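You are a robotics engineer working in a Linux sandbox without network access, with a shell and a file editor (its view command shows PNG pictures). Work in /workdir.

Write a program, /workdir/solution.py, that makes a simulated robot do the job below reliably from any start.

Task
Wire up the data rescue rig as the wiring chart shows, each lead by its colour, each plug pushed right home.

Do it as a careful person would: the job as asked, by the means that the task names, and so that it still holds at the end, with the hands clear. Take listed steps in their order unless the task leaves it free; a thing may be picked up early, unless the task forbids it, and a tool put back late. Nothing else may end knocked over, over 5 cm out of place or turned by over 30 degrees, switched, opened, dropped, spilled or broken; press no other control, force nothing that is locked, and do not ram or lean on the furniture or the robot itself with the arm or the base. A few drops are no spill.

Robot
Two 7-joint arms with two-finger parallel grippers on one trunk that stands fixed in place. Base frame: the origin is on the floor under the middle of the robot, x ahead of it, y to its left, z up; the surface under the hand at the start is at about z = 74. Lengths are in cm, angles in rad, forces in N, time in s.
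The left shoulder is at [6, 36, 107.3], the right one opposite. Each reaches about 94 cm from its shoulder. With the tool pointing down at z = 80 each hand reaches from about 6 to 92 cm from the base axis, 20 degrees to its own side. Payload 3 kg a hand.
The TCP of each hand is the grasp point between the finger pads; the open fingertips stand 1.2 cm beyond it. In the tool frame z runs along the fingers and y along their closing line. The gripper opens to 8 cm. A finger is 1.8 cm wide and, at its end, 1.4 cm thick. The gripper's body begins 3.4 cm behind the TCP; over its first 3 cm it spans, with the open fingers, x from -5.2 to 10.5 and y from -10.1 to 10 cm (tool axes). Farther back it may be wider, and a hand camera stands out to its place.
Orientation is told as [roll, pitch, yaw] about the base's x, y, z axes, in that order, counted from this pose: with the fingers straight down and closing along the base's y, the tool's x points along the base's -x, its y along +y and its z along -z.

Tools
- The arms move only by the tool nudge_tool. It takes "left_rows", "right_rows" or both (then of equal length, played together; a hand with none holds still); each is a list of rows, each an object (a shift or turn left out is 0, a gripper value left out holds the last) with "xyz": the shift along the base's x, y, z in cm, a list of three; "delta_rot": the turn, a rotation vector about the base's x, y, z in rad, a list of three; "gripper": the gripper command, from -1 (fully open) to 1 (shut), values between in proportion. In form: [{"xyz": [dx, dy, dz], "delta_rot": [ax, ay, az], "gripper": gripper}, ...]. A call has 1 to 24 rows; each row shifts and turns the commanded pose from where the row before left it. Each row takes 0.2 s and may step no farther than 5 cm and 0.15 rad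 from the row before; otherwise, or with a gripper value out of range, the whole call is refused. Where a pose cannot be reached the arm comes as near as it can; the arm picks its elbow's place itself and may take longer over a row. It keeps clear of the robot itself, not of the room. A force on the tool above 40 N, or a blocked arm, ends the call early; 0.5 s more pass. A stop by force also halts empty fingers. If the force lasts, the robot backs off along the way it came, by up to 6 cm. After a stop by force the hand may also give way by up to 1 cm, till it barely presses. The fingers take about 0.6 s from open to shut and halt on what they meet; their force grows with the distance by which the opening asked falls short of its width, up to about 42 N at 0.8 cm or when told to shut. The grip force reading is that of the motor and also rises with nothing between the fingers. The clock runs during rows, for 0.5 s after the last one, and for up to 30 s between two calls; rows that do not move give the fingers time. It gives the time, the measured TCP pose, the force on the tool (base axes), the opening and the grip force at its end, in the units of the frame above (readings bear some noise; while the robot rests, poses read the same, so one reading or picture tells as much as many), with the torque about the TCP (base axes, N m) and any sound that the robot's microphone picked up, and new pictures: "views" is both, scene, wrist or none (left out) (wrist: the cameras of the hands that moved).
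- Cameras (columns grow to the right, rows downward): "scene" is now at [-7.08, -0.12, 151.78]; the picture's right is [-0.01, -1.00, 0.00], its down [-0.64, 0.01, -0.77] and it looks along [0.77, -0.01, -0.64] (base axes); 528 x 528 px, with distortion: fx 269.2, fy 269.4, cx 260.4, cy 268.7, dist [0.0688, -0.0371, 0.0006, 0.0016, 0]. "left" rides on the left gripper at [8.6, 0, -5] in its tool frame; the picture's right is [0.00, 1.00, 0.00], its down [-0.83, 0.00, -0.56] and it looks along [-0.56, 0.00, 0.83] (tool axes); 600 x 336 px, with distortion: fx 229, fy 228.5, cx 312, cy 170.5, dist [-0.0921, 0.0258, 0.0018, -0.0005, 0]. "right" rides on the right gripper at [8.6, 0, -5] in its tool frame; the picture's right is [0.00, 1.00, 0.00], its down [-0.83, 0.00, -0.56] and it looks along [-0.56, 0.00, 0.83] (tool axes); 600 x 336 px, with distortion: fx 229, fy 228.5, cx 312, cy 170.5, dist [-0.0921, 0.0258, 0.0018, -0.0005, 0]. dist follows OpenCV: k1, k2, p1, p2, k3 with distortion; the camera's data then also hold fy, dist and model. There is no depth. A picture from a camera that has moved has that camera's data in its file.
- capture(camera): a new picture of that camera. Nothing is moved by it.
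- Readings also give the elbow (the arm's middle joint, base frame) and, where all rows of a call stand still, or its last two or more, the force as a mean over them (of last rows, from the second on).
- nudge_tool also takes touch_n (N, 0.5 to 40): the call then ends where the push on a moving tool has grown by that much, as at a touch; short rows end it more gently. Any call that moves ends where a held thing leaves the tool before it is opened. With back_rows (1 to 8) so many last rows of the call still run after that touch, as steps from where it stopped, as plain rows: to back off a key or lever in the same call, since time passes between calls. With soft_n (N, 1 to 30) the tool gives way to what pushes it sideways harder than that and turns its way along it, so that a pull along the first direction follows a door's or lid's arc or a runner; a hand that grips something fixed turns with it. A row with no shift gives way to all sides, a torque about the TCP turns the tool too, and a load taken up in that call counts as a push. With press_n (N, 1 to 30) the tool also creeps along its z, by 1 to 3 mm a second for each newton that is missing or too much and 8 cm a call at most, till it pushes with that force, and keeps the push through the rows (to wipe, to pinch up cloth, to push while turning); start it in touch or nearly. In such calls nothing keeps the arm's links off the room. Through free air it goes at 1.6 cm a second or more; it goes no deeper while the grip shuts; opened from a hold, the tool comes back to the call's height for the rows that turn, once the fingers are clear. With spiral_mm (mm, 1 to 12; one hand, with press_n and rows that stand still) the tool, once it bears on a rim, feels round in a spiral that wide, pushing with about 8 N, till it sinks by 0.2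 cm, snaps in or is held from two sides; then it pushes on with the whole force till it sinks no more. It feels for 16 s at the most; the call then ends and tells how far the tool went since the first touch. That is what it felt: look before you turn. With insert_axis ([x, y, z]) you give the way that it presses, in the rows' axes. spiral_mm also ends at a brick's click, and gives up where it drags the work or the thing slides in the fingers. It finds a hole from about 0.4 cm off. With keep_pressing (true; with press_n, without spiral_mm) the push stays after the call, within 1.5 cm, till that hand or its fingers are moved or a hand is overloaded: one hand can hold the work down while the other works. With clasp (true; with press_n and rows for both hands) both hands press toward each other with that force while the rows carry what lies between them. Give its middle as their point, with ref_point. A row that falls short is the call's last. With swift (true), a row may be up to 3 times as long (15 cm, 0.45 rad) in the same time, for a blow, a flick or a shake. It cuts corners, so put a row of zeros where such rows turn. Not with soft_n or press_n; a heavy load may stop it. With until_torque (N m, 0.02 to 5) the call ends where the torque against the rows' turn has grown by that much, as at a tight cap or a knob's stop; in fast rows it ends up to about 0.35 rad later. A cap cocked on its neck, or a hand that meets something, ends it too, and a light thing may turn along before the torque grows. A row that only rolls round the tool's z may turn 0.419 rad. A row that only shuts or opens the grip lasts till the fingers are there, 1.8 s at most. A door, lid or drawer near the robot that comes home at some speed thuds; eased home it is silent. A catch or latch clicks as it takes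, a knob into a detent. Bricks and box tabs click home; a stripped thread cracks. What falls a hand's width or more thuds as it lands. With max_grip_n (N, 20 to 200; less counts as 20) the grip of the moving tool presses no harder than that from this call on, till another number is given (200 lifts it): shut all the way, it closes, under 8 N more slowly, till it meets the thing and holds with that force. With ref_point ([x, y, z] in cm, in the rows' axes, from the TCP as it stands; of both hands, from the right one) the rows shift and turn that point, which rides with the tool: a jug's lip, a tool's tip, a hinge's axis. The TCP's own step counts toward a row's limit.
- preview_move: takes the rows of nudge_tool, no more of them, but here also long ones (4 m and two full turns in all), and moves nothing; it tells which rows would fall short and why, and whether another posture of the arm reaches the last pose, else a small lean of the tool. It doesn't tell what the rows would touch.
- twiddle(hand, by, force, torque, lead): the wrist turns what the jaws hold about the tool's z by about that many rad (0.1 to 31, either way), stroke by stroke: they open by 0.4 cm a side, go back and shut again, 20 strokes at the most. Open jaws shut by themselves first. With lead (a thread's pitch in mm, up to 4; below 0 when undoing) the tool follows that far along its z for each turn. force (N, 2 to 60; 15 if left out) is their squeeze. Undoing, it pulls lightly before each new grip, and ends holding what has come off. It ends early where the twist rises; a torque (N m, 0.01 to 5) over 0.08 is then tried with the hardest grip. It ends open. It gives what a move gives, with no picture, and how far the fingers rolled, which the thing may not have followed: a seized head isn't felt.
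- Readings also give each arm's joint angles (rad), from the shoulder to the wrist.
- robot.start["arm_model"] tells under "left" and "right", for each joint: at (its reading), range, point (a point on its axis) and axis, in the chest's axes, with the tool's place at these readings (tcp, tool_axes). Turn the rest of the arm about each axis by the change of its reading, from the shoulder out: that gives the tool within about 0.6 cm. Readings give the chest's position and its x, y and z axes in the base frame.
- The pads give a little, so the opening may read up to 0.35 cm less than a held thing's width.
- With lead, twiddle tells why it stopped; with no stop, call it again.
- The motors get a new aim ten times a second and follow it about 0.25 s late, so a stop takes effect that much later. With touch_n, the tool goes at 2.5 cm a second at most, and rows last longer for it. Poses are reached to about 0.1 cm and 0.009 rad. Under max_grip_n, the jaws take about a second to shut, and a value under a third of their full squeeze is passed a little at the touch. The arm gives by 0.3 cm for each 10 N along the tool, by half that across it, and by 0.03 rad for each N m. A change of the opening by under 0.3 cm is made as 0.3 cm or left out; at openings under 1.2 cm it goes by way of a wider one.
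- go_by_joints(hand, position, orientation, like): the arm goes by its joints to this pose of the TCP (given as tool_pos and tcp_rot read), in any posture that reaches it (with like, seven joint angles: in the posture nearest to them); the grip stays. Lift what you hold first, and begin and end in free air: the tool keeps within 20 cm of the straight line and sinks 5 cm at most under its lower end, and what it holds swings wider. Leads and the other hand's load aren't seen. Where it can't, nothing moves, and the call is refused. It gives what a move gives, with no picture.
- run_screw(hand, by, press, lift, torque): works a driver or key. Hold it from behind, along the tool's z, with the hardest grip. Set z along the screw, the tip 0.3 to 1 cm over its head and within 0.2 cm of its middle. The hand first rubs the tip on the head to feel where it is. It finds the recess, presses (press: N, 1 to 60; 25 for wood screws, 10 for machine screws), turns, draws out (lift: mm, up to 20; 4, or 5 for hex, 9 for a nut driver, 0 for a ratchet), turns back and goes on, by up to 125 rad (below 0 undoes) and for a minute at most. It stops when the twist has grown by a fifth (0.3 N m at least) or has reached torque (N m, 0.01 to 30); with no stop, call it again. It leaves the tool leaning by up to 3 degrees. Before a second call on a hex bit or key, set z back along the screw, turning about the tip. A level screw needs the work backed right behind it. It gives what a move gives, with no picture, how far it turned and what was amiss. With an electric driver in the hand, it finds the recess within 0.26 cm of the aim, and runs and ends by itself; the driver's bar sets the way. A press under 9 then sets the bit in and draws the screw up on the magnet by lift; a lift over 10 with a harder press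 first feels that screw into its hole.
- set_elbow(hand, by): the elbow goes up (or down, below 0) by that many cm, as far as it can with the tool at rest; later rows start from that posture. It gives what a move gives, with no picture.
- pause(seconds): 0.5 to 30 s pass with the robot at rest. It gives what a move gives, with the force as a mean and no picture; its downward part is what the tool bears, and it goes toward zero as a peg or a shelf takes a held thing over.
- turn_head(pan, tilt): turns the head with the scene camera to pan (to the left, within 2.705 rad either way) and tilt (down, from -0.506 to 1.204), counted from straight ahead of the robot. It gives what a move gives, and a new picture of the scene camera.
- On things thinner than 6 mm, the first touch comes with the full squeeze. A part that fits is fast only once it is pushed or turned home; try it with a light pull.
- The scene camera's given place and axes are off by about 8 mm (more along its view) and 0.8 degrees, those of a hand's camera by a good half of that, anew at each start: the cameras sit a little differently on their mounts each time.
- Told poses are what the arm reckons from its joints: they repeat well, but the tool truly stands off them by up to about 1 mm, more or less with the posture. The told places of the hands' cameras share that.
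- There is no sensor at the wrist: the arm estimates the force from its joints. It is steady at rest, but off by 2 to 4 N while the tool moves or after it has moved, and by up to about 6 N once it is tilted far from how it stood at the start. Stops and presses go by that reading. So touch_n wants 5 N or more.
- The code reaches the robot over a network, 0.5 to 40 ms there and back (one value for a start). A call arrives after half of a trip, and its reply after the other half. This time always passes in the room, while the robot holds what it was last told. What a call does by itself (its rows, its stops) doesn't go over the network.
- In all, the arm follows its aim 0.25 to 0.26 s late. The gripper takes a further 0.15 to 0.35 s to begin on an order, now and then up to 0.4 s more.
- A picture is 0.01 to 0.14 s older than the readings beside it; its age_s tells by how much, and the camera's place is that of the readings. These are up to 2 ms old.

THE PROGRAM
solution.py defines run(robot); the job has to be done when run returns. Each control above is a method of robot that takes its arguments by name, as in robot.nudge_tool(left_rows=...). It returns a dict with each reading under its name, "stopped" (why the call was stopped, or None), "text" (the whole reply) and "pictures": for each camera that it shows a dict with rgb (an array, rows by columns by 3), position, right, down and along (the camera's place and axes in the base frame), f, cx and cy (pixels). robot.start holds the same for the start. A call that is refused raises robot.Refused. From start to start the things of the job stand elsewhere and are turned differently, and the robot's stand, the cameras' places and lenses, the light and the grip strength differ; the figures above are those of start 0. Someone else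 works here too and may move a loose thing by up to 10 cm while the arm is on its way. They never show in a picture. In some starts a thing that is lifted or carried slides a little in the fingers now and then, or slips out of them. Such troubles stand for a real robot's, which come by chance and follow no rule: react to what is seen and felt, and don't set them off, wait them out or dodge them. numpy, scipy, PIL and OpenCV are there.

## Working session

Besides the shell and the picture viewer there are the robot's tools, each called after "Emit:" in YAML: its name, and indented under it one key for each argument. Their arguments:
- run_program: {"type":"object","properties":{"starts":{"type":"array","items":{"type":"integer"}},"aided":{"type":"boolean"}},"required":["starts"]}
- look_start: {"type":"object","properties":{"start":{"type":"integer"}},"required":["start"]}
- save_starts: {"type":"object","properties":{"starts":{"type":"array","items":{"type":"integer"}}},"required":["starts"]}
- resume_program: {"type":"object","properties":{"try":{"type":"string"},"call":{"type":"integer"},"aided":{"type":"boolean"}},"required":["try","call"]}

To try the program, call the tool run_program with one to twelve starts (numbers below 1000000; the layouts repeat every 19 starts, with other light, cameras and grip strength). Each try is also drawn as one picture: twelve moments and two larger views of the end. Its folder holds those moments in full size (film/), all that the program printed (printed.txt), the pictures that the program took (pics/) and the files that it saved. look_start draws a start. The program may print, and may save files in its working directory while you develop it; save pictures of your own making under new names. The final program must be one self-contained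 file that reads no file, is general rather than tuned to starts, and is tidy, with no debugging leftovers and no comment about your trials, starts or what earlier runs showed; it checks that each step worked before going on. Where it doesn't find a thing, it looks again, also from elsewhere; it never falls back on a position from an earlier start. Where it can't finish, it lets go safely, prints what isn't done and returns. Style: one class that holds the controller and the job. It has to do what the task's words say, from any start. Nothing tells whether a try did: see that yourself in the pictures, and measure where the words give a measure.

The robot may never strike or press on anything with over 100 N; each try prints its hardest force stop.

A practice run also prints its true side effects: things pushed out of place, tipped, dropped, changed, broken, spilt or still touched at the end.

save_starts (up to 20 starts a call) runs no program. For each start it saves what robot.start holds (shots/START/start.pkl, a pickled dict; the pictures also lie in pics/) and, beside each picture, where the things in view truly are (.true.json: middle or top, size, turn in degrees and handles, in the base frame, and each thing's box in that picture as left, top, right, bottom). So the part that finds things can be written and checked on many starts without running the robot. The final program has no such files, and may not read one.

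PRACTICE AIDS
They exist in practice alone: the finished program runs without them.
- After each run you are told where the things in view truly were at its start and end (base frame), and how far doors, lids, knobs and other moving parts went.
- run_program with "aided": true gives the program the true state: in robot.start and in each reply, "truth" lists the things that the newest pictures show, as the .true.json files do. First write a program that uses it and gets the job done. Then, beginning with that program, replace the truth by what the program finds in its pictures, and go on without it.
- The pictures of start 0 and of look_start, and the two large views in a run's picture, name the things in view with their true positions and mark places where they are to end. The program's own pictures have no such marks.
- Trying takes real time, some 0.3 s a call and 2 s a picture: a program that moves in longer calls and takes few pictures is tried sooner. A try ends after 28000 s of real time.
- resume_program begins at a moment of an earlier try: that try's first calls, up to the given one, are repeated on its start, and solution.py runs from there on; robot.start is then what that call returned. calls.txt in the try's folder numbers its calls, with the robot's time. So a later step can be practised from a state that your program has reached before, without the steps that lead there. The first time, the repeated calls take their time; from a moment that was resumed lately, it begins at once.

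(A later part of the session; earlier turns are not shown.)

```bash
cd /workdir; cat src/a_head.py src/b_motion.py src/c_vision.py
```

```text
"""Wires up the data rescue rig as its wiring chart shows.

Lengths are in cm, forces in N. Planning is done in the rig's frame: x toward
the devices, whose front faces are at x = 0, y to the left of the rig's middle,
z up from the bench. A pose is (x, y, z, roll, pitch, yaw). A hand's own frame
has x ahead (away from its camera), y along the closing line and z up.
"""
from functools import lru_cache
from types import SimpleNamespace as Record

import cv2
import numpy as np
from scipy.optimize import least_squares
from scipy.sparse.csgraph import dijkstra
from scipy.spatial.transform import Rotation

BENCH_Z = 74.0
BENCH_EDGE = -22.7
SOCKET_Z = 3.2
BODY, RELIEF, CORD, ROUNDING = 2.8, 0.9, 0.4, 0.24
KINDS = {
    'barrel': Record(width=1.2, height=1.2, tip=0.9, hole=(0.64, 0.64)),
    'usb': Record(width=1.7, height=1.0, tip=0.9, hole=(1.38, 0.6)),
    'lan': Record(width=1.5, height=1.3, tip=1.3, hole=(1.32, 0.92)),
}
SOCKETS = {
    'supply 12 V': (30.3, 'barrel'), 'supply 19 V': (22.7, 'barrel'),
    'dock 12 V': (12.7, 'barrel'), 'dock DATA': (6.3, 'usb'),
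    'cloner 19 V': (-2.8, 'barrel'), 'cloner SOURCE': (-7.6, 'usb'),
    'cloner TARGET': (-12.4, 'usb'), 'cloner LAN': (-17.2, 'lan'),
    'store LAN': (-26.05, 'lan'), 'store COPY': (-31.25, 'usb'),
}
WIRING = {
    'red': ('supply 12 V', 'dock 12 V'),
    'yellow': ('supply 19 V', 'cloner 19 V'),
    'blue': ('dock DATA', 'cloner SOURCE'),
    'green': ('cloner LAN', 'store LAN'),
}
LEAD_LENGTH = {'red': 44.0, 'yellow': 51.0, 'blue': 44.0, 'green': 44.4}
# Log chroma of each lead, counted from that of the mat.
CHROMA = {'red': (0.55, -0.37), 'yellow': (0.76, 0.37), 'blue': (-0.85, -0.07), 'green': (-0.33, 0.49)}
# Devices: y from, y to, height, colour.
DEVICES = [(19.0, 33.8, 7.0, (95, 102, 115)), (3.0, 15.8, 6.2, (38, 36, 36)),
           (-19.8, -0.2, 6.2, (185, 180, 165)), (-33.8, -23.0, 7.8, (30, 55, 115))]
DEVICE_DEPTH = 9.0
MAT_RGB = (120, 100, 85)
# Other things to keep off (disk, tool stand, its tools, battery tray): x from, x to, y from, y to, height.
OBSTACLES = [(3.5, 7.0, 4.5, 14.5, 11.2), (-19.0, 6.0, 45.5, 64.0, 2.5),
             (-17.0, 4.0, 47.5, 64.0, 13.0), (-16.0, 8.0, -70.0, -48.0, 3.0)]
# The hand without its fingers: x from, x to, half width, height of the underside over the TCP.
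HAND = [(-1.6, 1.6, 10.1, 3.4), (-2.3, 2.3, 10.3, 4.6), (-3.2, 3.2, 10.3, 7.0), (2.8, 5.2, 1.9, 4.3),
        (-9.4, -3.0, 3.0, 4.5), (-11.3, -9.4, 3.0, 6.0), (-5.5, 5.5, 5.5, 9.0)]
PAD_HALF, PAD_THICK, PAD_BELOW = 0.9, 1.4, 1.2
SIDE = {'left': 1, 'right': -1}
SHOULDER = (6.0, 36.0)
READY_JOINTS = [0.0, 0.0, 0.0, 2.25, 0.0, 0.9, 0.0]
TRAVEL_Z, CARRY_Z = 16.0, 8.5
GRASP_TILT, GRASP_BACK = 6.0, 0.35
STIFFNESS = 32.0
MAP_X, MAP_Y, MAP_CELL = (-26.0, 10.0), (-47.0, 45.0), 0.1


class RigWirer:
    """Finds the rig and the leads with the hand cameras and plugs them in one by one."""

    def __init__(self, robot):
        self.robot = robot
        self.state = robot.start
        self.rig = np.zeros(3)
        self.aim = {hand: self.reading(hand) for hand in SIDE}
        self.mount = {hand: np.zeros(6) for hand in SIDE}
        self.mat = {}
        self.views = []
        self.labels = None
        self.plugs = []
        self.seated = {}
        self.setbacks = []
        self.shifts = []
        self.hull = np.array([(x, y, z) for low, high, half, z in HAND
                              for x in np.linspace(low, high, int((high - low) / 0.8) + 2)
                              for y in np.linspace(-half, half, int(half / 0.3) + 2)])

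    # ---------------------------------------------------------------- frames and motion

    @staticmethod
    def pose(x, y, z, yaw=0.0, tilt=0.0, roll=0.0):
        """A pose from angles in degrees; with a tilt the fingers point forward."""
        return np.array([x, y, z, *np.radians([roll, -tilt, yaw])])

    @staticmethod
    def axes(pose):
        return Rotation.from_euler('xyz', pose[3:]).as_matrix()

    def compose(self, frame, pose):
        """A pose that is given in the frame of another."""
        axes = self.axes(frame)
        return np.r_[frame[:3] + axes @ pose[:3], Rotation.from_matrix(axes @ self.axes(pose)).as_euler('xyz')]

    def inverse(self, pose):
        axes = self.axes(pose)
        return np.r_[-pose[:3] @ axes, Rotation.from_matrix(axes.T).as_euler('xyz')]

    @staticmethod
    def at_height(pose, z):
        return np.r_[pose[:2], z, pose[3:]]

    @staticmethod
    def heading(yaw):
        return np.array([np.cos(yaw), np.sin(yaw)])

    @staticmethod
    def wrapped(angle):
        return (angle + np.pi) % (2 * np.pi) - np.pi

    @staticmethod
    def placement(rig):
        """Origin and axes of the rig's frame in the base frame."""
        return np.array([rig[0], rig[1], BENCH_Z]), Rotation.from_euler('z', rig[2]).as_matrix()

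    def to_base(self, pose):
        origin, axes = self.placement(self.rig)
        return np.r_[origin + axes @ pose[:3], pose[3:5], pose[5] + self.rig[2]]

    def to_rig(self, pose):
        origin, axes = self.placement(self.rig)
        return np.r_[(pose[:3] - origin) @ axes, pose[3:5], pose[5] - self.rig[2]]

    def reading(self, hand, near_yaw=0.0):
        pose = np.r_[self.state[hand + '_tool_pos'], self.state[hand + '_tcp_rot']]
        pose[5] = near_yaw + self.wrapped(pose[5] - near_yaw)
        return pose

    def where(self, hand):
        return self.to_rig(self.reading(hand, self.aim[hand][5]))

    def aimed(self, hand, x=0.0, y=0.0, z=0.0):
        """The commanded pose in the rig's frame, shifted."""
        return self.to_rig(self.aim[hand]) + [x, y, z, 0, 0, 0]

    def force(self, hand):
        return np.array(self.state[hand + '_wrist_force']) @ self.placement(self.rig)[1]

    def width(self, hand):
        return self.state[hand + '_grip_width']

    def rows(self, hand, poses, step, turn=0.135):
        """Rows that lead from the commanded pose through the given ones."""
        track = [self.aim[hand]]
        for pose in poses:
            start, end = track[-1], self.to_base(pose)
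            shift = end - start
            count = int(np.ceil(max(np.linalg.norm(shift[:3]) / step, np.linalg.norm(shift[3:]) / turn, 1)))
            track += [start + shift * k / count for k in range(1, count + 1)]
        turns = Rotation.from_euler('xyz', np.array(track)[:, 3:])
        turns = (turns[1:] * turns[:-1].inv()).as_rotvec()
        return [{'xyz': (b[:3] - a[:3]).tolist(), 'delta_rot': w.tolist()}
                for a, b, w in zip(track, track[1:], turns)]

    def move(self, paths, step=4.5, opening=None, settle=0, slack=1.0, **options):
        """Moves each named hand through its poses; raises RuntimeError unless all arrive."""
        rows = {hand: self.rows(hand, poses, step) for hand, poses in paths.items()}
        count = max(map(len, rows.values())) + settle
        for hand, poses in paths.items():
            rows[hand] += [{} for _ in range(count - len(rows[hand]))]
            self.aim[hand] = self.to_base(poses[-1])
            if opening is not None:
                rows[hand][0]['gripper'] = 1 - opening / 4
        trouble = None
        for first in range(0, count, 24):
            self.state = self.robot.nudge_tool(
                **{hand + '_rows': rows[hand][first:first + 24] for hand in rows}, **options)
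            trouble = self.state['stopped']
            if trouble:
                break
        for hand in paths:
            now = self.reading(hand, self.aim[hand][5])
            error = now - self.aim[hand]
            if np.linalg.norm(error[:3]) > slack or np.linalg.norm(error[3:]) > 0.08:
                trouble = trouble or f'the {hand} hand fell short'
        if trouble:
            for hand in paths:
                self.aim[hand] = self.reading(hand, self.aim[hand][5])
            raise RuntimeError(trouble)

    def grip(self, hand, opening, **options):
        self.state = self.robot.nudge_tool(**{hand + '_rows': [{'gripper': 1 - opening / 4}]}, **options)
        if self.state['stopped']:
            self.aim[hand] = self.reading(hand, self.aim[hand][5])

    def reach(self, hand, pose, step=3.0):
        """Moves to a pose; gives what must be added to poses near it for the hand to be truly there."""
        self.move({hand: [pose]}, step=step, settle=1)
        return np.r_[(pose - self.where(hand))[:3], 0, 0, 0]

    def rise(self, hand):
        """Goes straight up until the hand is over everything on the bench."""
        lack = TRAVEL_Z - 2.0 - self.aimed(hand)[2]
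        if lack > 0:
            self.move({hand: [self.aimed(hand, z=min(lack, 4.0)), self.aimed(hand, z=lack + 2.0)]}, step=3.0, slack=3.0)

    def rest_pose(self, hand):
        return self.to_rig(self.pose(37.0, 57.0 * SIDE[hand], BENCH_Z + 30.0))

    def straighten(self, hand):
        """Takes the arm to its rest pose in the ready posture."""
        self.rise(hand)
        self.move({hand: [self.aimed(hand, z=max(26.0 - self.aimed(hand)[2], 0.0))]}, slack=8.0)
        goal = self.to_base(self.rest_pose(hand))
        self.state = self.robot.go_by_joints(hand=hand, position=goal[:3].tolist(),
                                             orientation=goal[3:].tolist(), like=READY_JOINTS)
        self.aim[hand] = self.reading(hand)

    # ---------------------------------------------------------------- cameras

    def look(self, hand):
        picture = self.robot.capture(camera=hand)['pictures'][hand]
        return self.place(Record(hand=hand, picture=picture, rgb=picture['rgb'], shares=None), self.rig, self.mount[hand])

    def place(self, view, rig, mount):
        """Sets the view's camera in the rig's frame, corrected for how it sits on its mount."""
        origin, axes = self.placement(rig)
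        told = np.array([view.picture[name] for name in ('right', 'down', 'along')], float)
        view.origin = (view.picture['position'] + mount[:3] @ told - origin) @ axes
        view.axes = Rotation.from_rotvec(mount[3:]).as_matrix().T @ told @ axes
        return view

    @staticmethod
    def project(view, points):
        """Pixels of points; those far outside the field of view land far outside the picture."""
        local = (np.asarray(points, float) - view.origin) @ view.axes.T
        depth = np.maximum(local[..., 2], 0.01)
        x, y = np.clip(local[..., 0] / depth, -3, 3), np.clip(local[..., 1] / depth, -3, 3)
        lens = view.picture
        k1, k2, p1, p2, k3 = lens['dist']
        r2 = x * x + y * y
        scale = 1 + r2 * (k1 + r2 * (k2 + r2 * k3))
        return np.stack([(x * scale + 2 * p1 * x * y + p2 * (r2 + 2 * x * x)) * lens['f'] + lens['cx'],
                         (y * scale + 2 * p2 * x * y + p1 * (r2 + 2 * y * y)) * lens['fy'] + lens['cy']], -1)

    @staticmethod
    def inside(view, pixels, border=0):
        size = np.array(view.rgb.shape[1::-1]) - 1
        return np.all((pixels >= border) & (pixels <= size - border), -1)

    def sample(self, view, image, points, method=cv2.INTER_LINEAR):
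        pixels = self.project(view, points).astype(np.float32)
        return cv2.remap(image, pixels[..., 0], pixels[..., 1], method)

    @staticmethod
    def chroma(rgb):
        red, green, blue = np.moveaxis(np.log(cv2.GaussianBlur(rgb.astype(np.float32), (0, 0), 0.6) + 12), -1, 0)
        return np.stack([(red - blue) / 2 ** 0.5, (2 * green - red - blue) / 6 ** 0.5], -1)

    def shares(self, view):
        """For each lead, how much of its colour each pixel shows."""
        if view.shares is None:
            chroma = self.chroma(view.rgb) - self.mat[view.hand]
            view.shares = {}
            for colour, (a, b) in CHROMA.items():
                size = np.hypot(a, b)
                along = np.maximum(chroma @ [a, b] / size, 0)
                across = chroma @ [-b, a] / size / (0.06 + 0.18 * along)
                view.shares[colour] = (along / size * np.exp(-np.minimum(across ** 4, 50))).astype(np.float32)
        return view.shares

    # ---------------------------------------------------------------- the rig

    def find_rig(self, views):
        """Rough place of the rig: where the devices' colours match the pictures best."""
        points, colours = [], []
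        for low, high, top, rgb in DEVICES:
            for y in np.arange(low + 0.6, high, 1.5):
                points += [(0, y, 0.7), (0, y, top / 2), (0, y, top - 0.7), (0.8, y, top), (7.5, y, top),
                           (-0.8, y, 0), (-2, y, 0)]
                colours += [np.multiply(rgb, 0.8)] * 3 + [np.multiply(rgb, 1.1)] * 2 + [MAT_RGB] * 2
        x, y, z = np.transpose(points)
        expected = np.log(np.array(colours) + 10)
        views = [self.place(view, np.zeros(3), np.zeros(6)) for view in views]
        images = [np.log(cv2.GaussianBlur(view.rgb, (0, 0), 1.5).astype(np.float32) + 10) for view in views]

        def best_of(*ranges):
            rigs = np.stack(np.meshgrid(*ranges), -1).reshape(-1, 3)
            cos, sin = np.cos(rigs[:, 2:]), np.sin(rigs[:, 2:])
            world = np.stack([rigs[:, :1] + cos * x - sin * y, rigs[:, 1:2] + sin * x + cos * y, z + 0 * cos], -1)
            score = 0
            for view, image in zip(views, images):
                seen = self.inside(view, self.project(view, world))[..., None]
                error = self.sample(view, image, world) - expected
                error -= (error * seen).sum(1, keepdims=True) / (seen.sum(1, keepdims=True) + 1e-9)
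                light = error.mean(2, keepdims=True)
                match = np.exp(-light ** 2 / 0.12 - ((error - light) ** 2).sum(2, keepdims=True) / 0.03)
                score = score + (seen * (match - 0.2)).sum((1, 2))
            return rigs[score.argmax()]

        rig = best_of(np.arange(54, 80, 1.5), np.arange(-24, 24, 2.0), np.radians(np.arange(-12, 13, 3)))
        for step in (0.5, 0.2):
            rig = best_of(*[value + np.arange(-4, 5) * step * unit for value, unit in zip(rig, (1, 1, 0.02))])
        return rig

    def find_socket(self, view, name, radius):
        """The middle of a socket on its face, found as a hole with a rim; None if it is not seen well."""
        y, kind = SOCKETS[name]
        guess = np.array([0.0, y, SOCKET_Z])
        if not self.inside(view, self.project(view, guess), 15):
            return None
        cell, (wide, high), reach = 0.02, KINDS[kind].hole, int(radius / 0.02)
        columns, lines = int((wide / 2 + 0.35) / cell), int((high / 2 + 0.35) / cell)
        u, v = np.meshgrid(np.arange(-columns, columns + 1) * cell, np.arange(-lines, lines + 1) * cell)
        distance = np.hypot(u, v) - wide / 2 if kind == 'barrel' else np.maximum(abs(u) - wide / 2, abs(v) - high / 2)
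        blur = 0.8 * (guess - view.origin) @ view.axes[2] / view.picture['f'] / cell
        shapes = [cv2.GaussianBlur(np.clip(0.5 - (distance - rim) / cell, 0, 1), (0, 0), blur) for rim in (0, 0.08)]
        basis = np.linalg.qr(np.stack([a.ravel() for a in [np.ones_like(u), u, v] + shapes], 1))[0]
        across, up = np.meshgrid(np.arange(-columns - reach, columns + reach + 1) * cell,
                                 np.arange(-lines - reach, lines + reach + 1) * cell)
        face = guess + np.stack([0 * up, across, up], -1)
        patch = self.sample(view, view.rgb.mean(2).astype(np.float32), face, cv2.INTER_CUBIC)
        patch -= patch.mean()
        parts = [cv2.matchTemplate(patch, b.reshape(u.shape).astype(np.float32), cv2.TM_CCORR) ** 2 for b in basis.T]
        energy = cv2.matchTemplate(patch ** 2, np.ones(u.shape, np.float32), cv2.TM_CCORR) - sum(parts[:3])
        score = (parts[3] + parts[4]) / (np.maximum(energy, 0) + 0.5 * u.size)
        line, column = np.unravel_index(score.argmax(), score.shape)
        if score.max() < 0.7 or not (0 < line < 2 * reach and 0 < column < 2 * reach):
            return None
        return guess + np.array([0, column - reach, line - reach]) * cell

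    def fit_rig(self, views):
        """Fits the rig's place and both camera mounts to the sockets seen; True if they agree."""
        values = np.r_[self.rig, np.zeros(12)]
        mounts = {'left': slice(3, 9), 'right': slice(9, 15)}

        def errors(values, sightings):
            for view in views:
                self.place(view, values[:3], values[mounts[view.hand]])
            misses = [self.project(view, (0, SOCKETS[name][0], SOCKET_Z)) - pixel for view, name, pixel in sightings]
            return np.concatenate(misses + [values[3:] / np.tile([1, 1, 1, 0.02, 0.02, 0.02], 2)])

        for radius in (1.5, 0.5, 0.3):
            errors(values, [])
            found = [(view, name, self.find_socket(view, name, radius)) for view in views for name in SOCKETS]
            sightings = [(view, name, self.project(view, point)) for view, name, point in found if point is not None]
            if len(sightings) < 12:
                return False
            fit = least_squares(errors, values, args=(sightings,), loss='cauchy', f_scale=radius * 2.5, x_scale='jac')
            values = fit.x
        good = np.linalg.norm(fit.fun[:-12].reshape(-1, 2), axis=1) < 1.5
        if any(sum(ok and view.hand == hand for ok, (view, _, _) in zip(good, sightings)) < 9 for hand in SIDE):
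            return False
        self.rig, self.mount = values[:3], {hand: values[mounts[hand]] for hand in SIDE}
        return True

    def calibrate(self):
        """Finds the rig, then measures it and the cameras from several sides."""
        stations = [((-9, 27, 11, -20, 8, 0), (-9, -9, 10, 0, 14, 0)),
                    ((-8, 24, 8, 0, 16, 0), (-9, -14, 9, 30, 10, 8)),
                    ((-9, 14, 9, 25, 10, -8), (-8, -24, 8, 0, 16, 0)),
                    ((-9, 6, 10, -15, 14, 0), (-9, -30, 11, -20, 8, -8))]
        self.move({hand: [self.aimed(hand, z=max(24.0 - self.aimed(hand)[2], 0.0))] for hand in SIDE}, opening=8.0)
        for attempt, (x, y, z) in enumerate([(50, 20, 28), (42, 28, 34), (56, 18, 26)]):
            self.move({hand: [self.to_rig(self.pose(x, y * side, BENCH_Z + z))] for hand, side in SIDE.items()}, settle=1)
            self.rig = self.find_rig([self.look(hand) for hand in SIDE])
            views = []
            for pair in stations:
                poses = [self.pose(*station) + [-attempt, 0, attempt, 0, 0, 0] for station in pair]
                self.move({hand: [pose] for hand, pose in zip(SIDE, poses)}, settle=2)
                views += [self.look(hand) for hand in SIDE]
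            self.move({hand: [self.aimed(hand, z=7.0)] for hand in SIDE})
            if self.fit_rig(views):
                return True
        return False
```

```bash
cd /workdir; cat src/d_leads.py
```

```text
    # ---------------------------------------------------------------- the leads

    def kind(self, colour):
        return KINDS[SOCKETS[WIRING[colour][0]][1]]

    def survey(self, shift=0.0):
        """Looks down on the whole mat and finds the cords and the loose plugs."""
        self.views = []
        stations = [(30.0, -10.0), (10.0, -30.0)]
        if abs(self.aimed('left')[1]) < abs(self.aimed('right')[1]):
            stations.reverse()
        for pair in stations:
            self.move({hand: [self.pose(-7.5 - abs(shift), y + shift, TRAVEL_Z, tilt=-25)] for hand, y in zip(SIDE, pair)},
                      opening=8.0, settle=1)
            self.views += [self.look(hand) for hand in SIDE]
        self.chart_mat()

    def chart_mat(self):
        """Makes a map of the mat from the views: 0 where it is bare, else the number of the lead."""
        x, y = np.meshgrid(np.arange(*MAP_X, MAP_CELL), np.arange(*MAP_Y, MAP_CELL), indexing='ij')
        cells = np.stack([x, y, np.full_like(x, CORD / 2)], -1)
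        nearest = np.argmin([abs(y[0] - view.origin[1]) for view in self.views], 0)
        self.labels = np.zeros(x.shape, np.uint8)
        for index, view in enumerate(self.views):
            band = cells[:, nearest == index]
            if view.hand not in self.mat:
                self.mat[view.hand] = np.median(self.sample(view, self.chroma(view.rgb), band[80:220]), (0, 1))
            shares = np.stack(list(self.shares(view).values()), -1)
            for low, high, top, _ in DEVICES:
                corners = [(a, b, c) for a in (-0.1, DEVICE_DEPTH + 0.3) for c in (0, top + 0.3)
                           for b in np.linspace(low - 0.3, high + 0.3, 4)]
                cv2.fillConvexPoly(shares, cv2.convexHull(self.project(view, corners).round().astype(np.int32)), 0)
            shares = self.sample(view, shares, band)
            self.labels[:, nearest == index] = np.where(shares.max(2) > 0.42, shares.argmax(2) + 1, 0)
        self.labels[(x > 0) & (abs(y) < DEVICES[0][1])] = 0
        self.check_seats()
        self.plugs = [plug for colour in WIRING for plug in self.find_plugs(colour)]

    def view_over(self, y):
        return min(self.views, key=lambda view: abs(view.origin[1] - y))

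    def number(self, colour):
        return list(CHROMA).index(colour) + 1

    def labels_at(self, points):
        cells = np.round((np.asarray(points) - [MAP_X[0], MAP_Y[0]]) / MAP_CELL).astype(int)
        cells = np.clip(cells, 0, np.array(self.labels.shape) - 1)
        return self.labels[cells[..., 0], cells[..., 1]]

    def patch(self, point, yaw, along, across, step=0.15):
        """Points that fill a rectangle laid out from a point, along a heading and across it."""
        a, b = np.meshgrid(*[np.linspace(low, high, int((high - low) / step) + 2) for low, high in (along, across)])
        return point + a.reshape(-1, 1) * self.heading(yaw) + b.reshape(-1, 1) * self.heading(yaw + np.pi / 2)

    def find_plugs(self, colour):
        """The loose plugs of a lead: thick ends on the map that a plug's outline fits."""
        kind, own = self.kind(colour), self.labels == self.number(colour)
        likeness = np.where(own, 1.0, 0.5 * (self.labels > 0)).astype(np.float32)
        likeness = cv2.copyMakeBorder(likeness, 50, 50, 50, 50, cv2.BORDER_CONSTANT)
        u, v = np.mgrid[-35:36, -35:36] * MAP_CELL
        yaws, kernels = np.radians(np.arange(-180, 180, 10)), []
        for yaw in yaws:
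            along, across = u * np.cos(yaw) + v * np.sin(yaw), abs(v * np.cos(yaw) - u * np.sin(yaw))
            gap = np.maximum(abs(along) - BODY / 2, across - kind.width / 2)
            tail = (abs(abs(along) - 2.3) < 0.6) & (across < 0.25)
            parts = [(gap < 0, 1.0), ((gap > 0.45) & (gap < 0.9) & (across > 0.6), -1.0),
                     (tail & (along < 0), 0.25), (tail & (along > 0), -0.25)]
            kernels.append(sum(weight * part / part.sum() for part, weight in parts).astype(np.float32))
        thickness, plugs = cv2.GaussianBlur(own.astype(np.float32), (0, 0), 4.5), []
        for socket in set(WIRING[colour]) & set(self.seated):
            rear, eye = np.array([-BODY, SOCKETS[socket][0], SOCKET_Z]), self.view_over(SOCKETS[socket][0]).origin
            shadow = (eye + (rear - eye) * eye[2] / (eye[2] - rear[2]) - [MAP_X[0], MAP_Y[0], 0]) / MAP_CELL
            cv2.circle(thickness, (int(shadow[1]), int(shadow[0])), 26, 0, -1)
        for _ in range(5):
            line, column = np.unravel_index(thickness.argmax(), thickness.shape)
            if thickness[line, column] < 0.52:
                break
            scores = np.array([cv2.matchTemplate(likeness[line:line + 101, column:column + 101], kernel, cv2.TM_CCORR)
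                               for kernel in kernels])
            turn, down, right = np.unravel_index(scores.argmax(), scores.shape)
            line, column = line + down - 15, column + right - 15
            cv2.circle(thickness, (int(column), int(line)), 24, 0, -1)
            point = np.array([MAP_X[0] + line * MAP_CELL, MAP_Y[0] + column * MAP_CELL, CORD / 2])
            view = self.view_over(point[1])
            point += (view.origin - point) * (kind.height - CORD) / 2 / view.origin[2]
            if scores.max() > 0.7:
                pose, misfit = self.fit_plug(view, colour, np.r_[point, 0, 0, yaws[turn]], (1, 1, 0, 0, 0, 0.5))
                plugs.append(Record(colour=colour, pose=pose, misfit=misfit, score=scores.max(), cord=None))
        found = []
        for plug in sorted(plugs, key=lambda plug: -plug.score):
            if plug.misfit < 0.3 and all(np.linalg.norm((plug.pose - other.pose)[:2]) > 1.1 for other in found):
                found.append(plug)
        return found[:len(set(WIRING[colour]) - set(self.seated))]

    def fit_plug(self, view, colour, guess, spread):
        """Fits a plug's outline to its colour in a view. spread tells how far each part of the pose
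        may be off. Gives the pose and the share of the outline that does not fit."""
        kind, shares, spread = self.kind(colour), self.shares(view), np.array(spread, float)
        signs = np.stack(np.meshgrid(*[(-0.5, 0.5)] * 3), -1).reshape(-1, 3)
        body = signs * (np.array([BODY, kind.width, kind.height]) - 2 * ROUNDING)
        relief = signs * (RELIEF + 0.4 - 2 * ROUNDING, 0.7 - 2 * ROUNDING, 0.6 - 2 * ROUNDING) - ((BODY + RELIEF) / 2 - 0.2, 0, 0)
        cord = signs * (1.3, 0.8, 0.8) - (BODY / 2 + RELIEF + 0.7, 0, 0)
        scale = view.picture['f'] / max((guess[:3] - view.origin) @ view.axes[2], 1.0)
        others = np.max([share for name, share in shares.items() if name != colour], 0)
        others = cv2.dilate(others, np.ones((3, 3), np.uint8))
        full = np.clip(cv2.dilate(shares[colour], np.ones((5, 5), np.uint8)), 0.45, 0.85)
        free = spread > 0

        def distance(corners, pose, pixels):
            outline = self.project(view, pose[:3] + corners @ self.axes(pose).T)
            outline = outline[cv2.convexHull(outline.astype(np.float32), returnPoints=False)[:, 0]]
            normals = (np.roll(outline, -1, 0) - outline) @ [[0, -1], [1, 0]]
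            normals /= np.linalg.norm(normals, axis=1, keepdims=True) + 1e-9
            return (pixels @ normals.T - (outline * normals).sum(1)).max(1) / scale - ROUNDING

        def errors(values, pixels, seen, soft):
            pose = guess.copy()
            pose[free] += values * spread[free]
            gap = np.minimum(distance(body, pose, pixels), distance(relief, pose, pixels))
            return np.r_[0.5 - 0.5 * np.tanh(gap / soft) - seen, 0.3 * values]

        stride, half = max(int(scale / 14), 1), int(4.2 * scale)
        box = np.stack(np.meshgrid(*[np.arange(-half, half + 1, stride)] * 2), -1).reshape(-1, 2)
        box += self.project(view, guess[:3]).round().astype(int)
        box = box[self.inside(view, box)]
        pose, values = guess.copy(), np.zeros(free.sum())
        for margin, soft in ((0.9, 0.2), (0.4, 0.03 + 0.8 / scale)):
            gap = distance(body, pose, box)
            keep = (gap < margin) & (others[box[:, 1], box[:, 0]] < 0.4)
            keep &= (gap < 0) | (distance(cord, pose, box) > 0)
            pixels, core = box[keep], gap[keep] < 0
            if core.sum() < 20:
                return pose, 1.0
            share = shares[colour][pixels[:, 1], pixels[:, 0]]
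            light = view.rgb[pixels[:, 1], pixels[:, 0]].max(1)
            share = share * np.minimum(light / (0.45 * np.median(light[core]) + 1), 1) ** 2
            seen = np.clip(2 * share / full[pixels[:, 1], pixels[:, 0]] - 0.5, 0, 1)
            fit = least_squares(errors, values, args=(pixels, seen, soft), max_nfev=25)
            values = fit.x
            pose[free] = guess[free] + values * spread[free]
        return pose, np.abs(fit.fun[:len(seen)]).sum() / core.sum()

    def trace(self, colour, start):
        """The cord from a point on it to its far end, as points 0.5 cm apart."""
        cells = np.argwhere(self.labels == self.number(colour)) * MAP_CELL + [MAP_X[0], MAP_Y[0]]
        if len(cells) < 100:
            return np.zeros((0, 2))
        _, bins, counts = np.unique(np.floor(cells / 0.8) @ [1000, 1], return_inverse=True, return_counts=True)
        nodes = np.stack([np.bincount(bins, cells[:, k]) / counts for k in (0, 1)], 1)[counts >= 4]
        nodes = np.vstack([np.median(cells, 0) if start is None else start, nodes])
        gaps = np.linalg.norm(nodes[:, None] - nodes, axis=2) + 1e-6
        allowed = gaps < 4.0
        allowed[0, 1 + gaps[0, 1:].argmin()] = True
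        cost, before = dijkstra(np.where(allowed, gaps ** 1.3, 0), indices=0, return_predecessors=True)
        order = [np.where(np.isfinite(cost), cost, -1).argmax()]
        while order[-1] != 0:
            order.append(before[order[-1]])
        path = nodes[order[::-1]]
        run = np.r_[0, np.cumsum(np.linalg.norm(np.diff(path, axis=0), axis=1))]
        path = np.stack([np.interp(np.arange(0, run[-1], 0.5), run, path[:, k]) for k in (0, 1)], 1)
        weights = np.exp(-np.sum((path[:, None] - cells) ** 2, 2) / 0.4)
        return (weights @ cells + 0.1 * path) / (weights.sum(1, keepdims=True) + 0.1)

    def cord_of(self, plug):
        if plug.cord is None:
            plug.cord = self.trace(plug.colour, plug.pose[:2] - (BODY / 2 + RELIEF) * self.heading(plug.pose[5]))
        return plug.cord

    def covers(self, plug):
        """Where a plug's cord lies under another lead, as pairs of y and that lead's colour."""
        cord = self.cord_of(plug)
        points = np.vstack([cord[:-1] + share * np.diff(cord, axis=0) for share in np.arange(0, 1, 0.07)])
        return sorted({(round(point[1]), list(CHROMA)[label - 1]) for point, label in zip(points, self.labels_at(points))
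                       if label not in (0, self.number(plug.colour))})

    def hidden_plug(self, colour):
        """A stand-in for a plug that is not seen: the far end of its cord, if that can be followed."""
        known = [plug.pose[:2] for plug in self.plugs if plug.colour == colour]
        known += [(-4.5, SOCKETS[socket][0]) for socket in WIRING[colour] if socket in self.seated]
        cord = self.trace(colour, known[0] if known else None)[::-1]
        if len(cord) and not known:
            cord = self.trace(colour, cord[0])
        if len(cord) < 24:
            return None
        way = cord[0] - cord[6]
        pose = np.r_[cord[2], 0.6, 0, 0, np.arctan2(way[1], way[0])]
        return Record(colour=colour, pose=pose, misfit=1.0, cord=cord[6:])

    def home_pose(self, socket):
        return self.pose(-BODY / 2, SOCKETS[socket][0], SOCKET_Z)

    def check_seats(self):
        """Notes for each plug that is in whether it is home still, has crept out or is gone."""
        for socket, seat in list(self.seated.items()):
            home = self.home_pose(socket)
            pose, misfit = self.fit_plug(self.view_over(home[1]), seat.colour, home, (0.5, 0.1, 0, 0, 0, 0.03))
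            seat.out, seat.misfit = home[0] - pose[0], misfit
            if misfit > 0.5 or seat.out > 1.2:
                del self.seated[socket]
                continue
            if seat.first is None:
                seat.first = seat.out
            seat.loose = seat.out > 0.27 or seat.out > seat.first + 0.15
```

```bash
cd /workdir; cat src/e_plan.py
```

```text
    # ---------------------------------------------------------------- what a hand can do where

    def lack(self, pose, opening):
        """How much higher the hand would have to be to clear the fixed things and the plugs that are in."""
        fingers = [(x, side * (opening / 2 + y), z) for x in (-PAD_HALF, PAD_HALF) for side in (-1, 1)
                   for y, z in ((0, -PAD_BELOW), (PAD_THICK, -PAD_BELOW), (1.7, 0.6), (2.7, 2.2))]
        points = pose[:3] + np.vstack([self.hull, fingers]) @ self.axes(pose).T
        boxes = [(0, DEVICE_DEPTH, low, high, top) for low, high, top, _ in DEVICES] + OBSTACLES
        boxes += [(-4.5, 0, SOCKETS[socket][0] - 0.8, SOCKETS[socket][0] + 0.8, 3.8) for socket in self.seated]
        boxes = np.array(boxes) + [-0.35, 0.35, -0.35, 0.35, 0.25]
        x, y = points[:, :1], points[:, 1:2]
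        over = (x > boxes[:, 0]) & (x < boxes[:, 1]) & (y > boxes[:, 2]) & (y < boxes[:, 3])
        return np.max((over * boxes[:, 4]).max(1) - points[:, 2])

    def strain(self, hand, pose):
        """How awkward a pose is for the arm; infinite where it is out of reach."""
        base = self.to_base(pose)
        way = base[:2] - [SHOULDER[0], SHOULDER[1] * SIDE[hand]]
        reach, twist = np.linalg.norm(way), np.degrees(SIDE[hand] * (base[5] - np.arctan2(way[1], way[0])))
        if reach > 78 or not -195 < twist < 135 or base[1] * SIDE[hand] < -29:
            return np.inf
        return max(reach - 66, 0) / 6 + max(twist - 80, 0) / 25 + max(-twist - 130, 0) / 40

    def easiest(self, hand, pose):
        """The pose with its yaw counted the way round that suits the arm, and its strain."""
        options = [pose + [0, 0, 0, 0, 0, turn] for turn in (0, -2 * np.pi, 2 * np.pi)]
        strains = [self.strain(hand, option) for option in options]
        return options[np.argmin(strains)], min(strains)

    def low_pose(self, point, yaw, tilt, gap):
        """The pose with the fingertips that far over the bench."""
        lean = np.radians(tilt)
        return self.pose(*point, gap + PAD_BELOW * np.cos(lean) + PAD_HALF * np.sin(lean), np.degrees(yaw), tilt)

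    def plugs_in(self, point, yaw, along, half, but=None):
        """Whether a loose plug reaches into a rectangle."""
        for plug in self.plugs:
            if plug is not but and np.linalg.norm(plug.pose[:2] - point) < max(np.abs(along)) + half + 3:
                kind = self.kind(plug.colour)
                outline = np.vstack([
                    self.patch(plug.pose[:2], plug.pose[5], (-BODY / 2, BODY / 2 + kind.tip),
                               (-kind.width / 2, kind.width / 2), 0.5),
                    self.patch(plug.pose[:2], plug.pose[5], (-BODY / 2 - RELIEF, 0), (-0.3, 0.3), 0.5)]) - point
                ahead, aside = outline @ self.heading(yaw), outline @ self.heading(yaw + np.pi / 2)
                if np.any((ahead > along[0]) & (ahead < along[1]) & (abs(aside) < half)):
                    return True
        return False

    def arched(self, points, labels):
        """Which of these places show a cord that may stand off the bench on its way to a socket."""
        raised = np.zeros(len(points), bool)
        for socket, seat in self.seated.items():
            near = np.linalg.norm(points - [0, SOCKETS[socket][0]], axis=1) < 12.5
            raised |= near & (labels == self.number(seat.colour))
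        return raised

    def setback_cost(self, colour, deed, point):
        """Grows with the earlier failures of such a deed near this place, and with its repeats."""
        failures = [entry for entry in self.setbacks
                    if entry[:2] == (colour, deed) and np.linalg.norm(entry[2] - point) < 2.0]
        return 3.0 * len(failures) + 0.8 * self.shifts.count((colour, deed))

    def outward(self, plug):
        """1 if the plug lies to the left of its cord, else -1."""
        cord = self.cord_of(plug)
        return np.copysign(1, plug.pose[1] - cord[:40][-1][1] if len(cord) else plug.pose[5])

    @staticmethod
    def draw_needed(y, side, socket, bars):
        """How far a plug at y has to be drawn back along its cord so that it can be lifted to its
        socket without hooking a lead that lies over the cord at one of the bars."""
        length = 0.0
        for beyond in sorted((y - bar) * side for bar in bars):
            if beyond - length > -3.0 and (beyond < (y - SOCKETS[socket][0]) * side or beyond - length < 3.0):
                length = beyond + 5.0
        return length

    def bars(self, plug):
        """The places in y where leads that are plugged in lie over a plug's cord."""
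        anchored = {seat.colour for seat in self.seated.values()}
        return [y for y, colour in self.covers(plug) if colour in anchored]

    def grasp_pose(self, pose, gap):
        return self.low_pose(pose[:2] - GRASP_BACK * self.heading(pose[5]), pose[5], GRASP_TILT, gap)

    def hands_for(self, colour, pose, socket):
        """The hands that can take a plug that lies so and bring it to the socket, the best first."""
        grasp = self.grasp_pose(pose, 0.15)
        if self.lack(grasp, self.kind(colour).width + 1.0) > 0:
            return []
        costs = [(self.easiest(hand, grasp)[1] + self.strain(hand, self.home_pose(socket)), hand) for hand in SIDE]
        return sorted(entry for entry in costs if np.isfinite(entry[0]))

    def body_grip(self, plug):
        """The cost of taking a plug by its body and how far over the bench the fingertips stay; None if blocked."""
        half, point, yaw = self.kind(plug.colour).width / 2, plug.pose[:2], plug.pose[5]
        if plug.misfit > 0.25 or point[0] < BENCH_EDGE + 0.8 or self.plugs_in(point, yaw, (-1.5, 0.8), half + 2.15, plug):
            return None
        body = self.labels_at(self.patch(point, yaw, (-1.6, 1.2), (0.2 - half, half - 0.2)))
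        if np.mean((body > 0) & (body != self.number(plug.colour))) > 0.04:
            return None
        sides = np.vstack([self.patch(point, yaw, (-1.5, 0.8), span)
                           for span in ((half, half + 2.2), (-half - 2.2, -half))])
        labels = self.labels_at(sides)
        clear = abs((sides - point) @ self.heading(yaw + np.pi / 2)) > half + 0.7
        cords = (labels > 0) & (clear | (labels != self.number(plug.colour)))
        return 0.5 * cords.any() + 6.0 * (cords & self.arched(sides, labels)).any(), 0.42 if cords.any() else 0.15

    def plan_grasp(self, plug, socket, partner, length):
        """How to take a plug and put it in, drawing its partner along by that length on the way; or None."""
        point, hands, grip = plug.pose[:2], self.hands_for(plug.colour, plug.pose, socket), self.body_grip(plug)
        if not hands or grip is None:
            return None
        draws = {hand: self.plan_draw(hand, plug, partner, length) if length else None for _, hand in hands}
        strain, hand = min((strain + 2.5 * (length > 0 and draws[hand] is None), hand) for strain, hand in hands)
        cost = grip[0] + strain + self.setback_cost(plug.colour, 'grasp', point)
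        cost += 9.0 * any((bar - point[1]) * (bar - SOCKETS[socket][0]) < 0 for bar in self.bars(plug))
        return Record(deed='grasp', plug=plug, socket=socket, point=point, cost=cost,
                      hand=hand, gap=grip[1], draw=draws[hand])

    def plan_draw(self, hand, plug, partner, length):
        """Where to hold a plug so that the other plug of its lead slides that far along its cord."""
        goal = self.cord_of(partner)[:max(int(2 * length) - 4, 1)][-1]
        side, x = np.copysign(1, plug.pose[1] - goal[1]), -16.0
        square = (LEAD_LENGTH[plug.colour] - 1.0) ** 2 - (x - goal[0]) ** 2
        for y in np.arange(53.0, -30.0, -1.0) * side:
            z = np.sqrt(max(square - (y - goal[1]) ** 2, 0))
            pose, strain = self.easiest(hand, self.pose(x, y, z, 90 * side, GRASP_TILT))
            if np.isfinite(strain) and (TRAVEL_Z + 1 if abs(y) > 42 else CARRY_Z) <= z < 36:
                return pose
        return None

    def landings(self, plug, socket):
        """Places to lay a plug down where it can be taken, as (cost, pose), the best first."""
        cord, half = self.cord_of(plug), self.kind(plug.colour).width / 2
        side, bars = self.outward(plug), self.bars(plug)
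        draw = self.draw_needed(plug.pose[1], side, socket, bars)
        anchors = [np.array([0, SOCKETS[name][0]]) for name in WIRING[plug.colour] if name in self.seated]
        places = []
        for x in np.arange(-19.0, -12.0, 1.1):
            for inward in np.arange(-6.0, max(12.0, draw + 5.0) + 0.1):
                point = np.array([x, plug.pose[1] - side * inward])
                y, way = point[1], point - cord[:45 + int(2 * max(inward, 0))][-1]
                yaw = np.clip(np.arctan2(way[1], way[0]), -1.6, 1.6)
                pose = np.r_[point, 0.6, 0, 0, yaw]
                stretch = [np.linalg.norm(point - a) - max(np.linalg.norm(plug.pose[:2] - a), 32) for a in anchors]
                if abs(y) > 39 or max(stretch, default=0) > 0 or np.linalg.norm(point - plug.pose[:2]) < 3:
                    continue
                hands = self.hands_for(plug.colour, pose, socket)
                if not hands or self.plugs_in(point, yaw, (-3.5, 3.0), half + 2.6, plug):
                    continue
                around = self.patch(point, yaw, (-3.5, 3.0), (-half - 2.6, half + 2.6), 0.3)
                labels = self.labels_at(around)
                other = (labels > 0) & (labels != self.number(plug.colour))
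                aside = abs((around - point) @ self.heading(yaw + np.pi / 2))
                cost = 1.5 * (other & (aside < half + 0.3)).any() + 0.7 * (other & (aside < half + 1.0)).any()
                cost += 0.4 * other.any() + 3.0 * self.arched(around, labels).any() + 0.5 * hands[0][0]
                cost += 0.1 * np.linalg.norm(point - plug.pose[:2]) + 0.02 * abs(y - SOCKETS[socket][0])
                cost += 0.3 * max(x + 13.5, 0) + 0.3 * max(-17.0 - x, 0)
                cost += 5.0 * (self.draw_needed(y, side, socket, bars) > 0)
                places.append((cost, pose))
        return sorted(places, key=lambda place: place[0])

    def holds(self, plug):
        """Places to hold a lead near a plug: its body, and its cord, askew if need be."""
        cord, own, grip = self.cord_of(plug), self.number(plug.colour), self.body_grip(plug)
        if grip is not None:
            width = self.kind(plug.colour).width
            yield Record(point=plug.pose[:2] - GRASP_BACK * self.heading(plug.pose[5]), yaw=plug.pose[5], width=width,
                         opening=width + 1.0, gap=grip[1], length=GRASP_BACK, cost=grip[0] + 0.5)
        for index in range(3, min(len(cord) - 8, 60), 2):
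            point, way = cord[index], cord[index - 2] - cord[index + 2]
            if point[0] < BENCH_EDGE + 0.6 or self.labels_at(point) != own:
                continue
            for skew in np.radians([0, 25, -25, 45, -45, 58, -58, 68, -68]):
                yaw = np.arctan2(way[1], way[0]) + skew
                opening = min(max(2 * (0.55 + PAD_HALF * abs(np.sin(skew))) / np.cos(skew), 1.5), 8.0)
                span = opening / 2 + PAD_THICK + 0.2
                ground = self.patch(point, yaw, (-1.1, 1.1), (-span, span))
                labels = self.labels_at(ground)
                tips = abs((ground - point) @ self.heading(yaw + np.pi / 2)) > opening / 2 + 0.1
                if (labels[tips] == own).sum() > 2 or self.plugs_in(point, yaw, (-1.1, 1.1), span):
                    continue
                cost = 0.125 * index + 1.2 * skew ** 2
                cost += 6.0 * ((labels > 0) & (labels != own)).any() + 3.0 * self.arched(ground, labels).any()
                yield Record(point=point, yaw=yaw, width=CORD, opening=opening, gap=0.05,
                             length=0.5 * index + BODY / 2 + RELIEF, cost=cost)

    def pinches(self, plug):
        """For each place to hold a lead, the best way for each hand, facing the plug or facing back."""
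        found = []
        for hold in self.holds(plug):
            cost = hold.cost + self.setback_cost(plug.colour, 'carry', hold.point)
            for back in (0, np.pi):
                poses = (self.low_pose(hold.point, self.wrapped(hold.yaw + back), tilt, hold.gap) for tilt in (4, 10))
                pose = next((pose for pose in poses if self.lack(pose, hold.opening) <= 0), None)
                for hand in SIDE if pose is not None else ():
                    turned, strain = self.easiest(hand, pose)
                    found.append(Record(hold=hold, hand=hand, pose=turned, back=back,
                                        cost=cost + 0.5 * strain + 0.3 * bool(back)))
        ranked = sorted((pinch for pinch in found if np.isfinite(pinch.cost)), key=lambda pinch: -pinch.cost)
        return list({(pinch.hold.length, pinch.hand, pinch.back): pinch for pinch in ranked}.values())

    def plan_carry(self, plug, socket):
        """How to take a lead and lay its plug down in a better place, or None."""
        pinches, bars, plans = self.pinches(plug), self.bars(plug), []
        for cost, place in self.landings(plug, socket)[:12] if pinches else ():
            for pinch in pinches:
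                point = place[:2] - pinch.hold.length * self.heading(place[5])
                turn = self.wrapped(place[5] + pinch.back - pinch.pose[5])
                goal = self.low_pose(point, pinch.pose[5] + turn, 4, pinch.hold.gap + 0.3)
                total = pinch.cost + cost + 0.5 * self.strain(pinch.hand, goal) + 0.4 * abs(turn)
                total += 6.0 * any((bar - point[1]) * (bar - pinch.pose[1]) < 0 for bar in bars)
                if np.isfinite(total) and point[0] > BENCH_EDGE + 1.5 and abs(point[1]) < 42:
                    plans.append((total, pinch, goal))
        for total, pinch, goal in sorted(plans, key=lambda plan: plan[0]):
            if self.plugs_in(goal[:2], goal[5], (-1.2, 1.2), 2.6, plug):
                continue
            lift = max(0.8 * pinch.hold.length, 4.0) if plug.pose[0] < BENCH_EDGE + 1.5 else 2.0
            start = pinch.pose + [0, 0, lift, 0, 0, 0]
            middle = np.r_[min(start[0], goal[0]), (start[1] + goal[1]) / 2, start[2:]]
            path = [start, middle if start[0] > goal[0] else start, self.at_height(goal, start[2]), goal]
            if all(self.lack(a + (b - a) * k, pinch.hold.width + 1.4) <= 0
                   for a, b in zip(path, path[1:]) for k in (0.25, 0.5, 0.75, 1)):
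                return Record(deed='carry', plug=plug, point=pinch.pose[:2], hand=pinch.hand, pose=pinch.pose,
                              opening=pinch.hold.opening, width=pinch.hold.width, path=path, cost=3.0 + total)
        return None

    def plan_rake(self, plug):
        """How to draw a cord away from the devices with the shut fingers, or None."""
        cord, best = self.cord_of(plug), None
        for index in range(3, min(len(cord) - 6, 70), 2):
            point, way = cord[index], cord[index - 2] - cord[index + 2]
            if point[0] < -11.0 or abs(way[0]) > abs(way[1]):
                continue
            edges = (point + [shift, 0] for shift in np.arange(0.4, 3.5, 0.15))
            edge = next((e for e in edges if not self.labels_at(self.patch(e, 0, (-0.2, 0.7), (-1.6, 1.6))).any()), None)
            if edge is None or self.plugs_in(edge, 0, (-0.3, 1.9), 1.7):
                continue
            poses = (self.raking_pose(edge, tilt) for tilt in (10, 16, 22, 26))
            pose = next((pose for pose in poses if self.lack(pose, 0.0) <= 0), None)
            if pose is None:
                continue
            end = np.array([-13.2, edge[1]])
            lane = self.patch(edge, 0, (end[0] - edge[0] - 0.5, 0), (-1.7, 1.7), 0.25)
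            labels = self.labels_at(lane)
            cost = 4.5 + 0.15 * index + 1.0 * len(set(labels) - {0, self.number(plug.colour)})
            cost += 4.0 * self.arched(lane, labels).any() + self.setback_cost(plug.colour, 'rake', point)
            cost += 2.0 * self.plugs_in(edge, 0, (end[0] - edge[0] - 2.0, 0), 2.0, plug)
            cost += 2.0 * self.plugs_in(np.array([-12.0, plug.pose[1]]), 0, (-3.0, 9.0), 2.0, plug)
            strain, hand = min((self.strain(hand, pose) + 0.01 * abs(edge[1] - 25 * side), hand)
                               for hand, side in SIDE.items())
            if np.isfinite(strain) and (best is None or cost + strain < best.cost):
                best = Record(deed='rake', plug=plug, point=point, hand=hand, pose=pose,
                              end=self.raking_pose(end, 10), cost=cost + strain)
        return best

    def raking_pose(self, edge, tilt):
        """The pose that puts the near edge of the fingertips on this place of the bench."""
        lean = np.radians(tilt)
        return self.low_pose(edge + [PAD_HALF * np.cos(lean) - PAD_BELOW * np.sin(lean), 0], 0.0, tilt, 0.03)

    # ---------------------------------------------------------------- what to do next

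    def errands(self):
        """Each loose plug with its socket; the left plug of a lead goes to the left socket."""
        pairs = []
        for colour, sockets in WIRING.items():
            empty = sorted((socket for socket in sockets if socket not in self.seated), key=lambda name: SOCKETS[name][0])
            plugs = [plug for plug in self.plugs if plug.colour == colour]
            hidden = self.hidden_plug(colour) if len(plugs) < len(empty) else None
            pairs += zip(sorted(plugs + [hidden] * (hidden is not None), key=lambda plug: plug.pose[1]), empty)
        return pairs

    def orders(self, errands):
        """For each errand, the order that begins with it and hooks the fewest leads round each other:
        its cost, and how far each plug has to be drawn back before its turn."""
        anchored = {seat.colour for seat in self.seated.values()}
        covers = [self.covers(plug) for plug, _ in errands]

        def begin_with(index, done):
            plug, socket = errands[index]
            started = [errands[k][0].colour for k in done]
            fixed = [y for y, colour in covers[index] if colour in anchored]
            fixed += [SOCKETS[errands[k][1]][0] for k in done if errands[k][0].colour != plug.colour]
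            loose = [y for y, colour in covers[index] if colour not in started]
            needs = [self.draw_needed(plug.pose[1], self.outward(plug), socket, bars) for bars in (fixed, fixed + loose)]
            if plug.colour in started:
                cost = 0.5 * (needs[1] > 0) + 0.06 * needs[1] + 3.0 * (needs[1] > 30)
            else:
                cost = 3.5 * (needs[0] > 0) + 2.0 * (needs[1] > 0)
            cost += 0.3 * len({other.colour for k, (other, _) in enumerate(errands) if k not in done}
                              & (anchored | set(started)) - {plug.colour})
            rest, draws = best_after(done | {index})
            return cost + rest, {**draws, index: needs[1]}

        @lru_cache(maxsize=None)
        def best_after(done):
            return min((begin_with(index, done) for index in range(len(errands)) if index not in done),
                       key=lambda order: order[0], default=(0.0, {}))

        return [begin_with(index, frozenset()) for index in range(len(errands))]

    def choose(self):
        """The next deed: put a plug in, or bring it to where it can be taken."""
        errands, ranked, best = self.errands(), [], None
        for (plug, socket), (cost, draws) in zip(errands, self.orders(errands)):
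            partner, draw = next(((other, draws[k]) for k, (other, _) in enumerate(errands)
                                  if other.colour == plug.colour and other is not plug), (None, 0.0))
            if partner is None or partner.pose[0] < BENCH_EDGE + 0.8 or not len(self.cord_of(partner)):
                draw = 0.0
            cost -= 20.0 * (plug.pose[0] < BENCH_EDGE + 0.8)
            cost += 1.0 * sum(entry[0] == plug.colour for entry in self.setbacks[-4:])
            ranked.append((cost, plug, socket, partner, draw))
        for cost, plug, socket, partner, draw in sorted(ranked, key=lambda entry: entry[0]):
            if best is not None and best[0] <= cost:
                break
            plans = [self.plan_grasp(plug, socket, partner, draw)]
            if (plans[0] is None or plans[0].cost > 5.0) and len(self.cord_of(plug)) > 12:
                plans += [self.plan_carry(plug, socket), self.plan_rake(plug) if plug.pose[0] > -11.5 else None]
            plan = min((plan for plan in plans if plan is not None), key=lambda plan: plan.cost, default=None)
            if plan is not None and (best is None or cost + 0.25 * plan.cost < best[0]):
                best = cost + 0.25 * plan.cost, plan
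```

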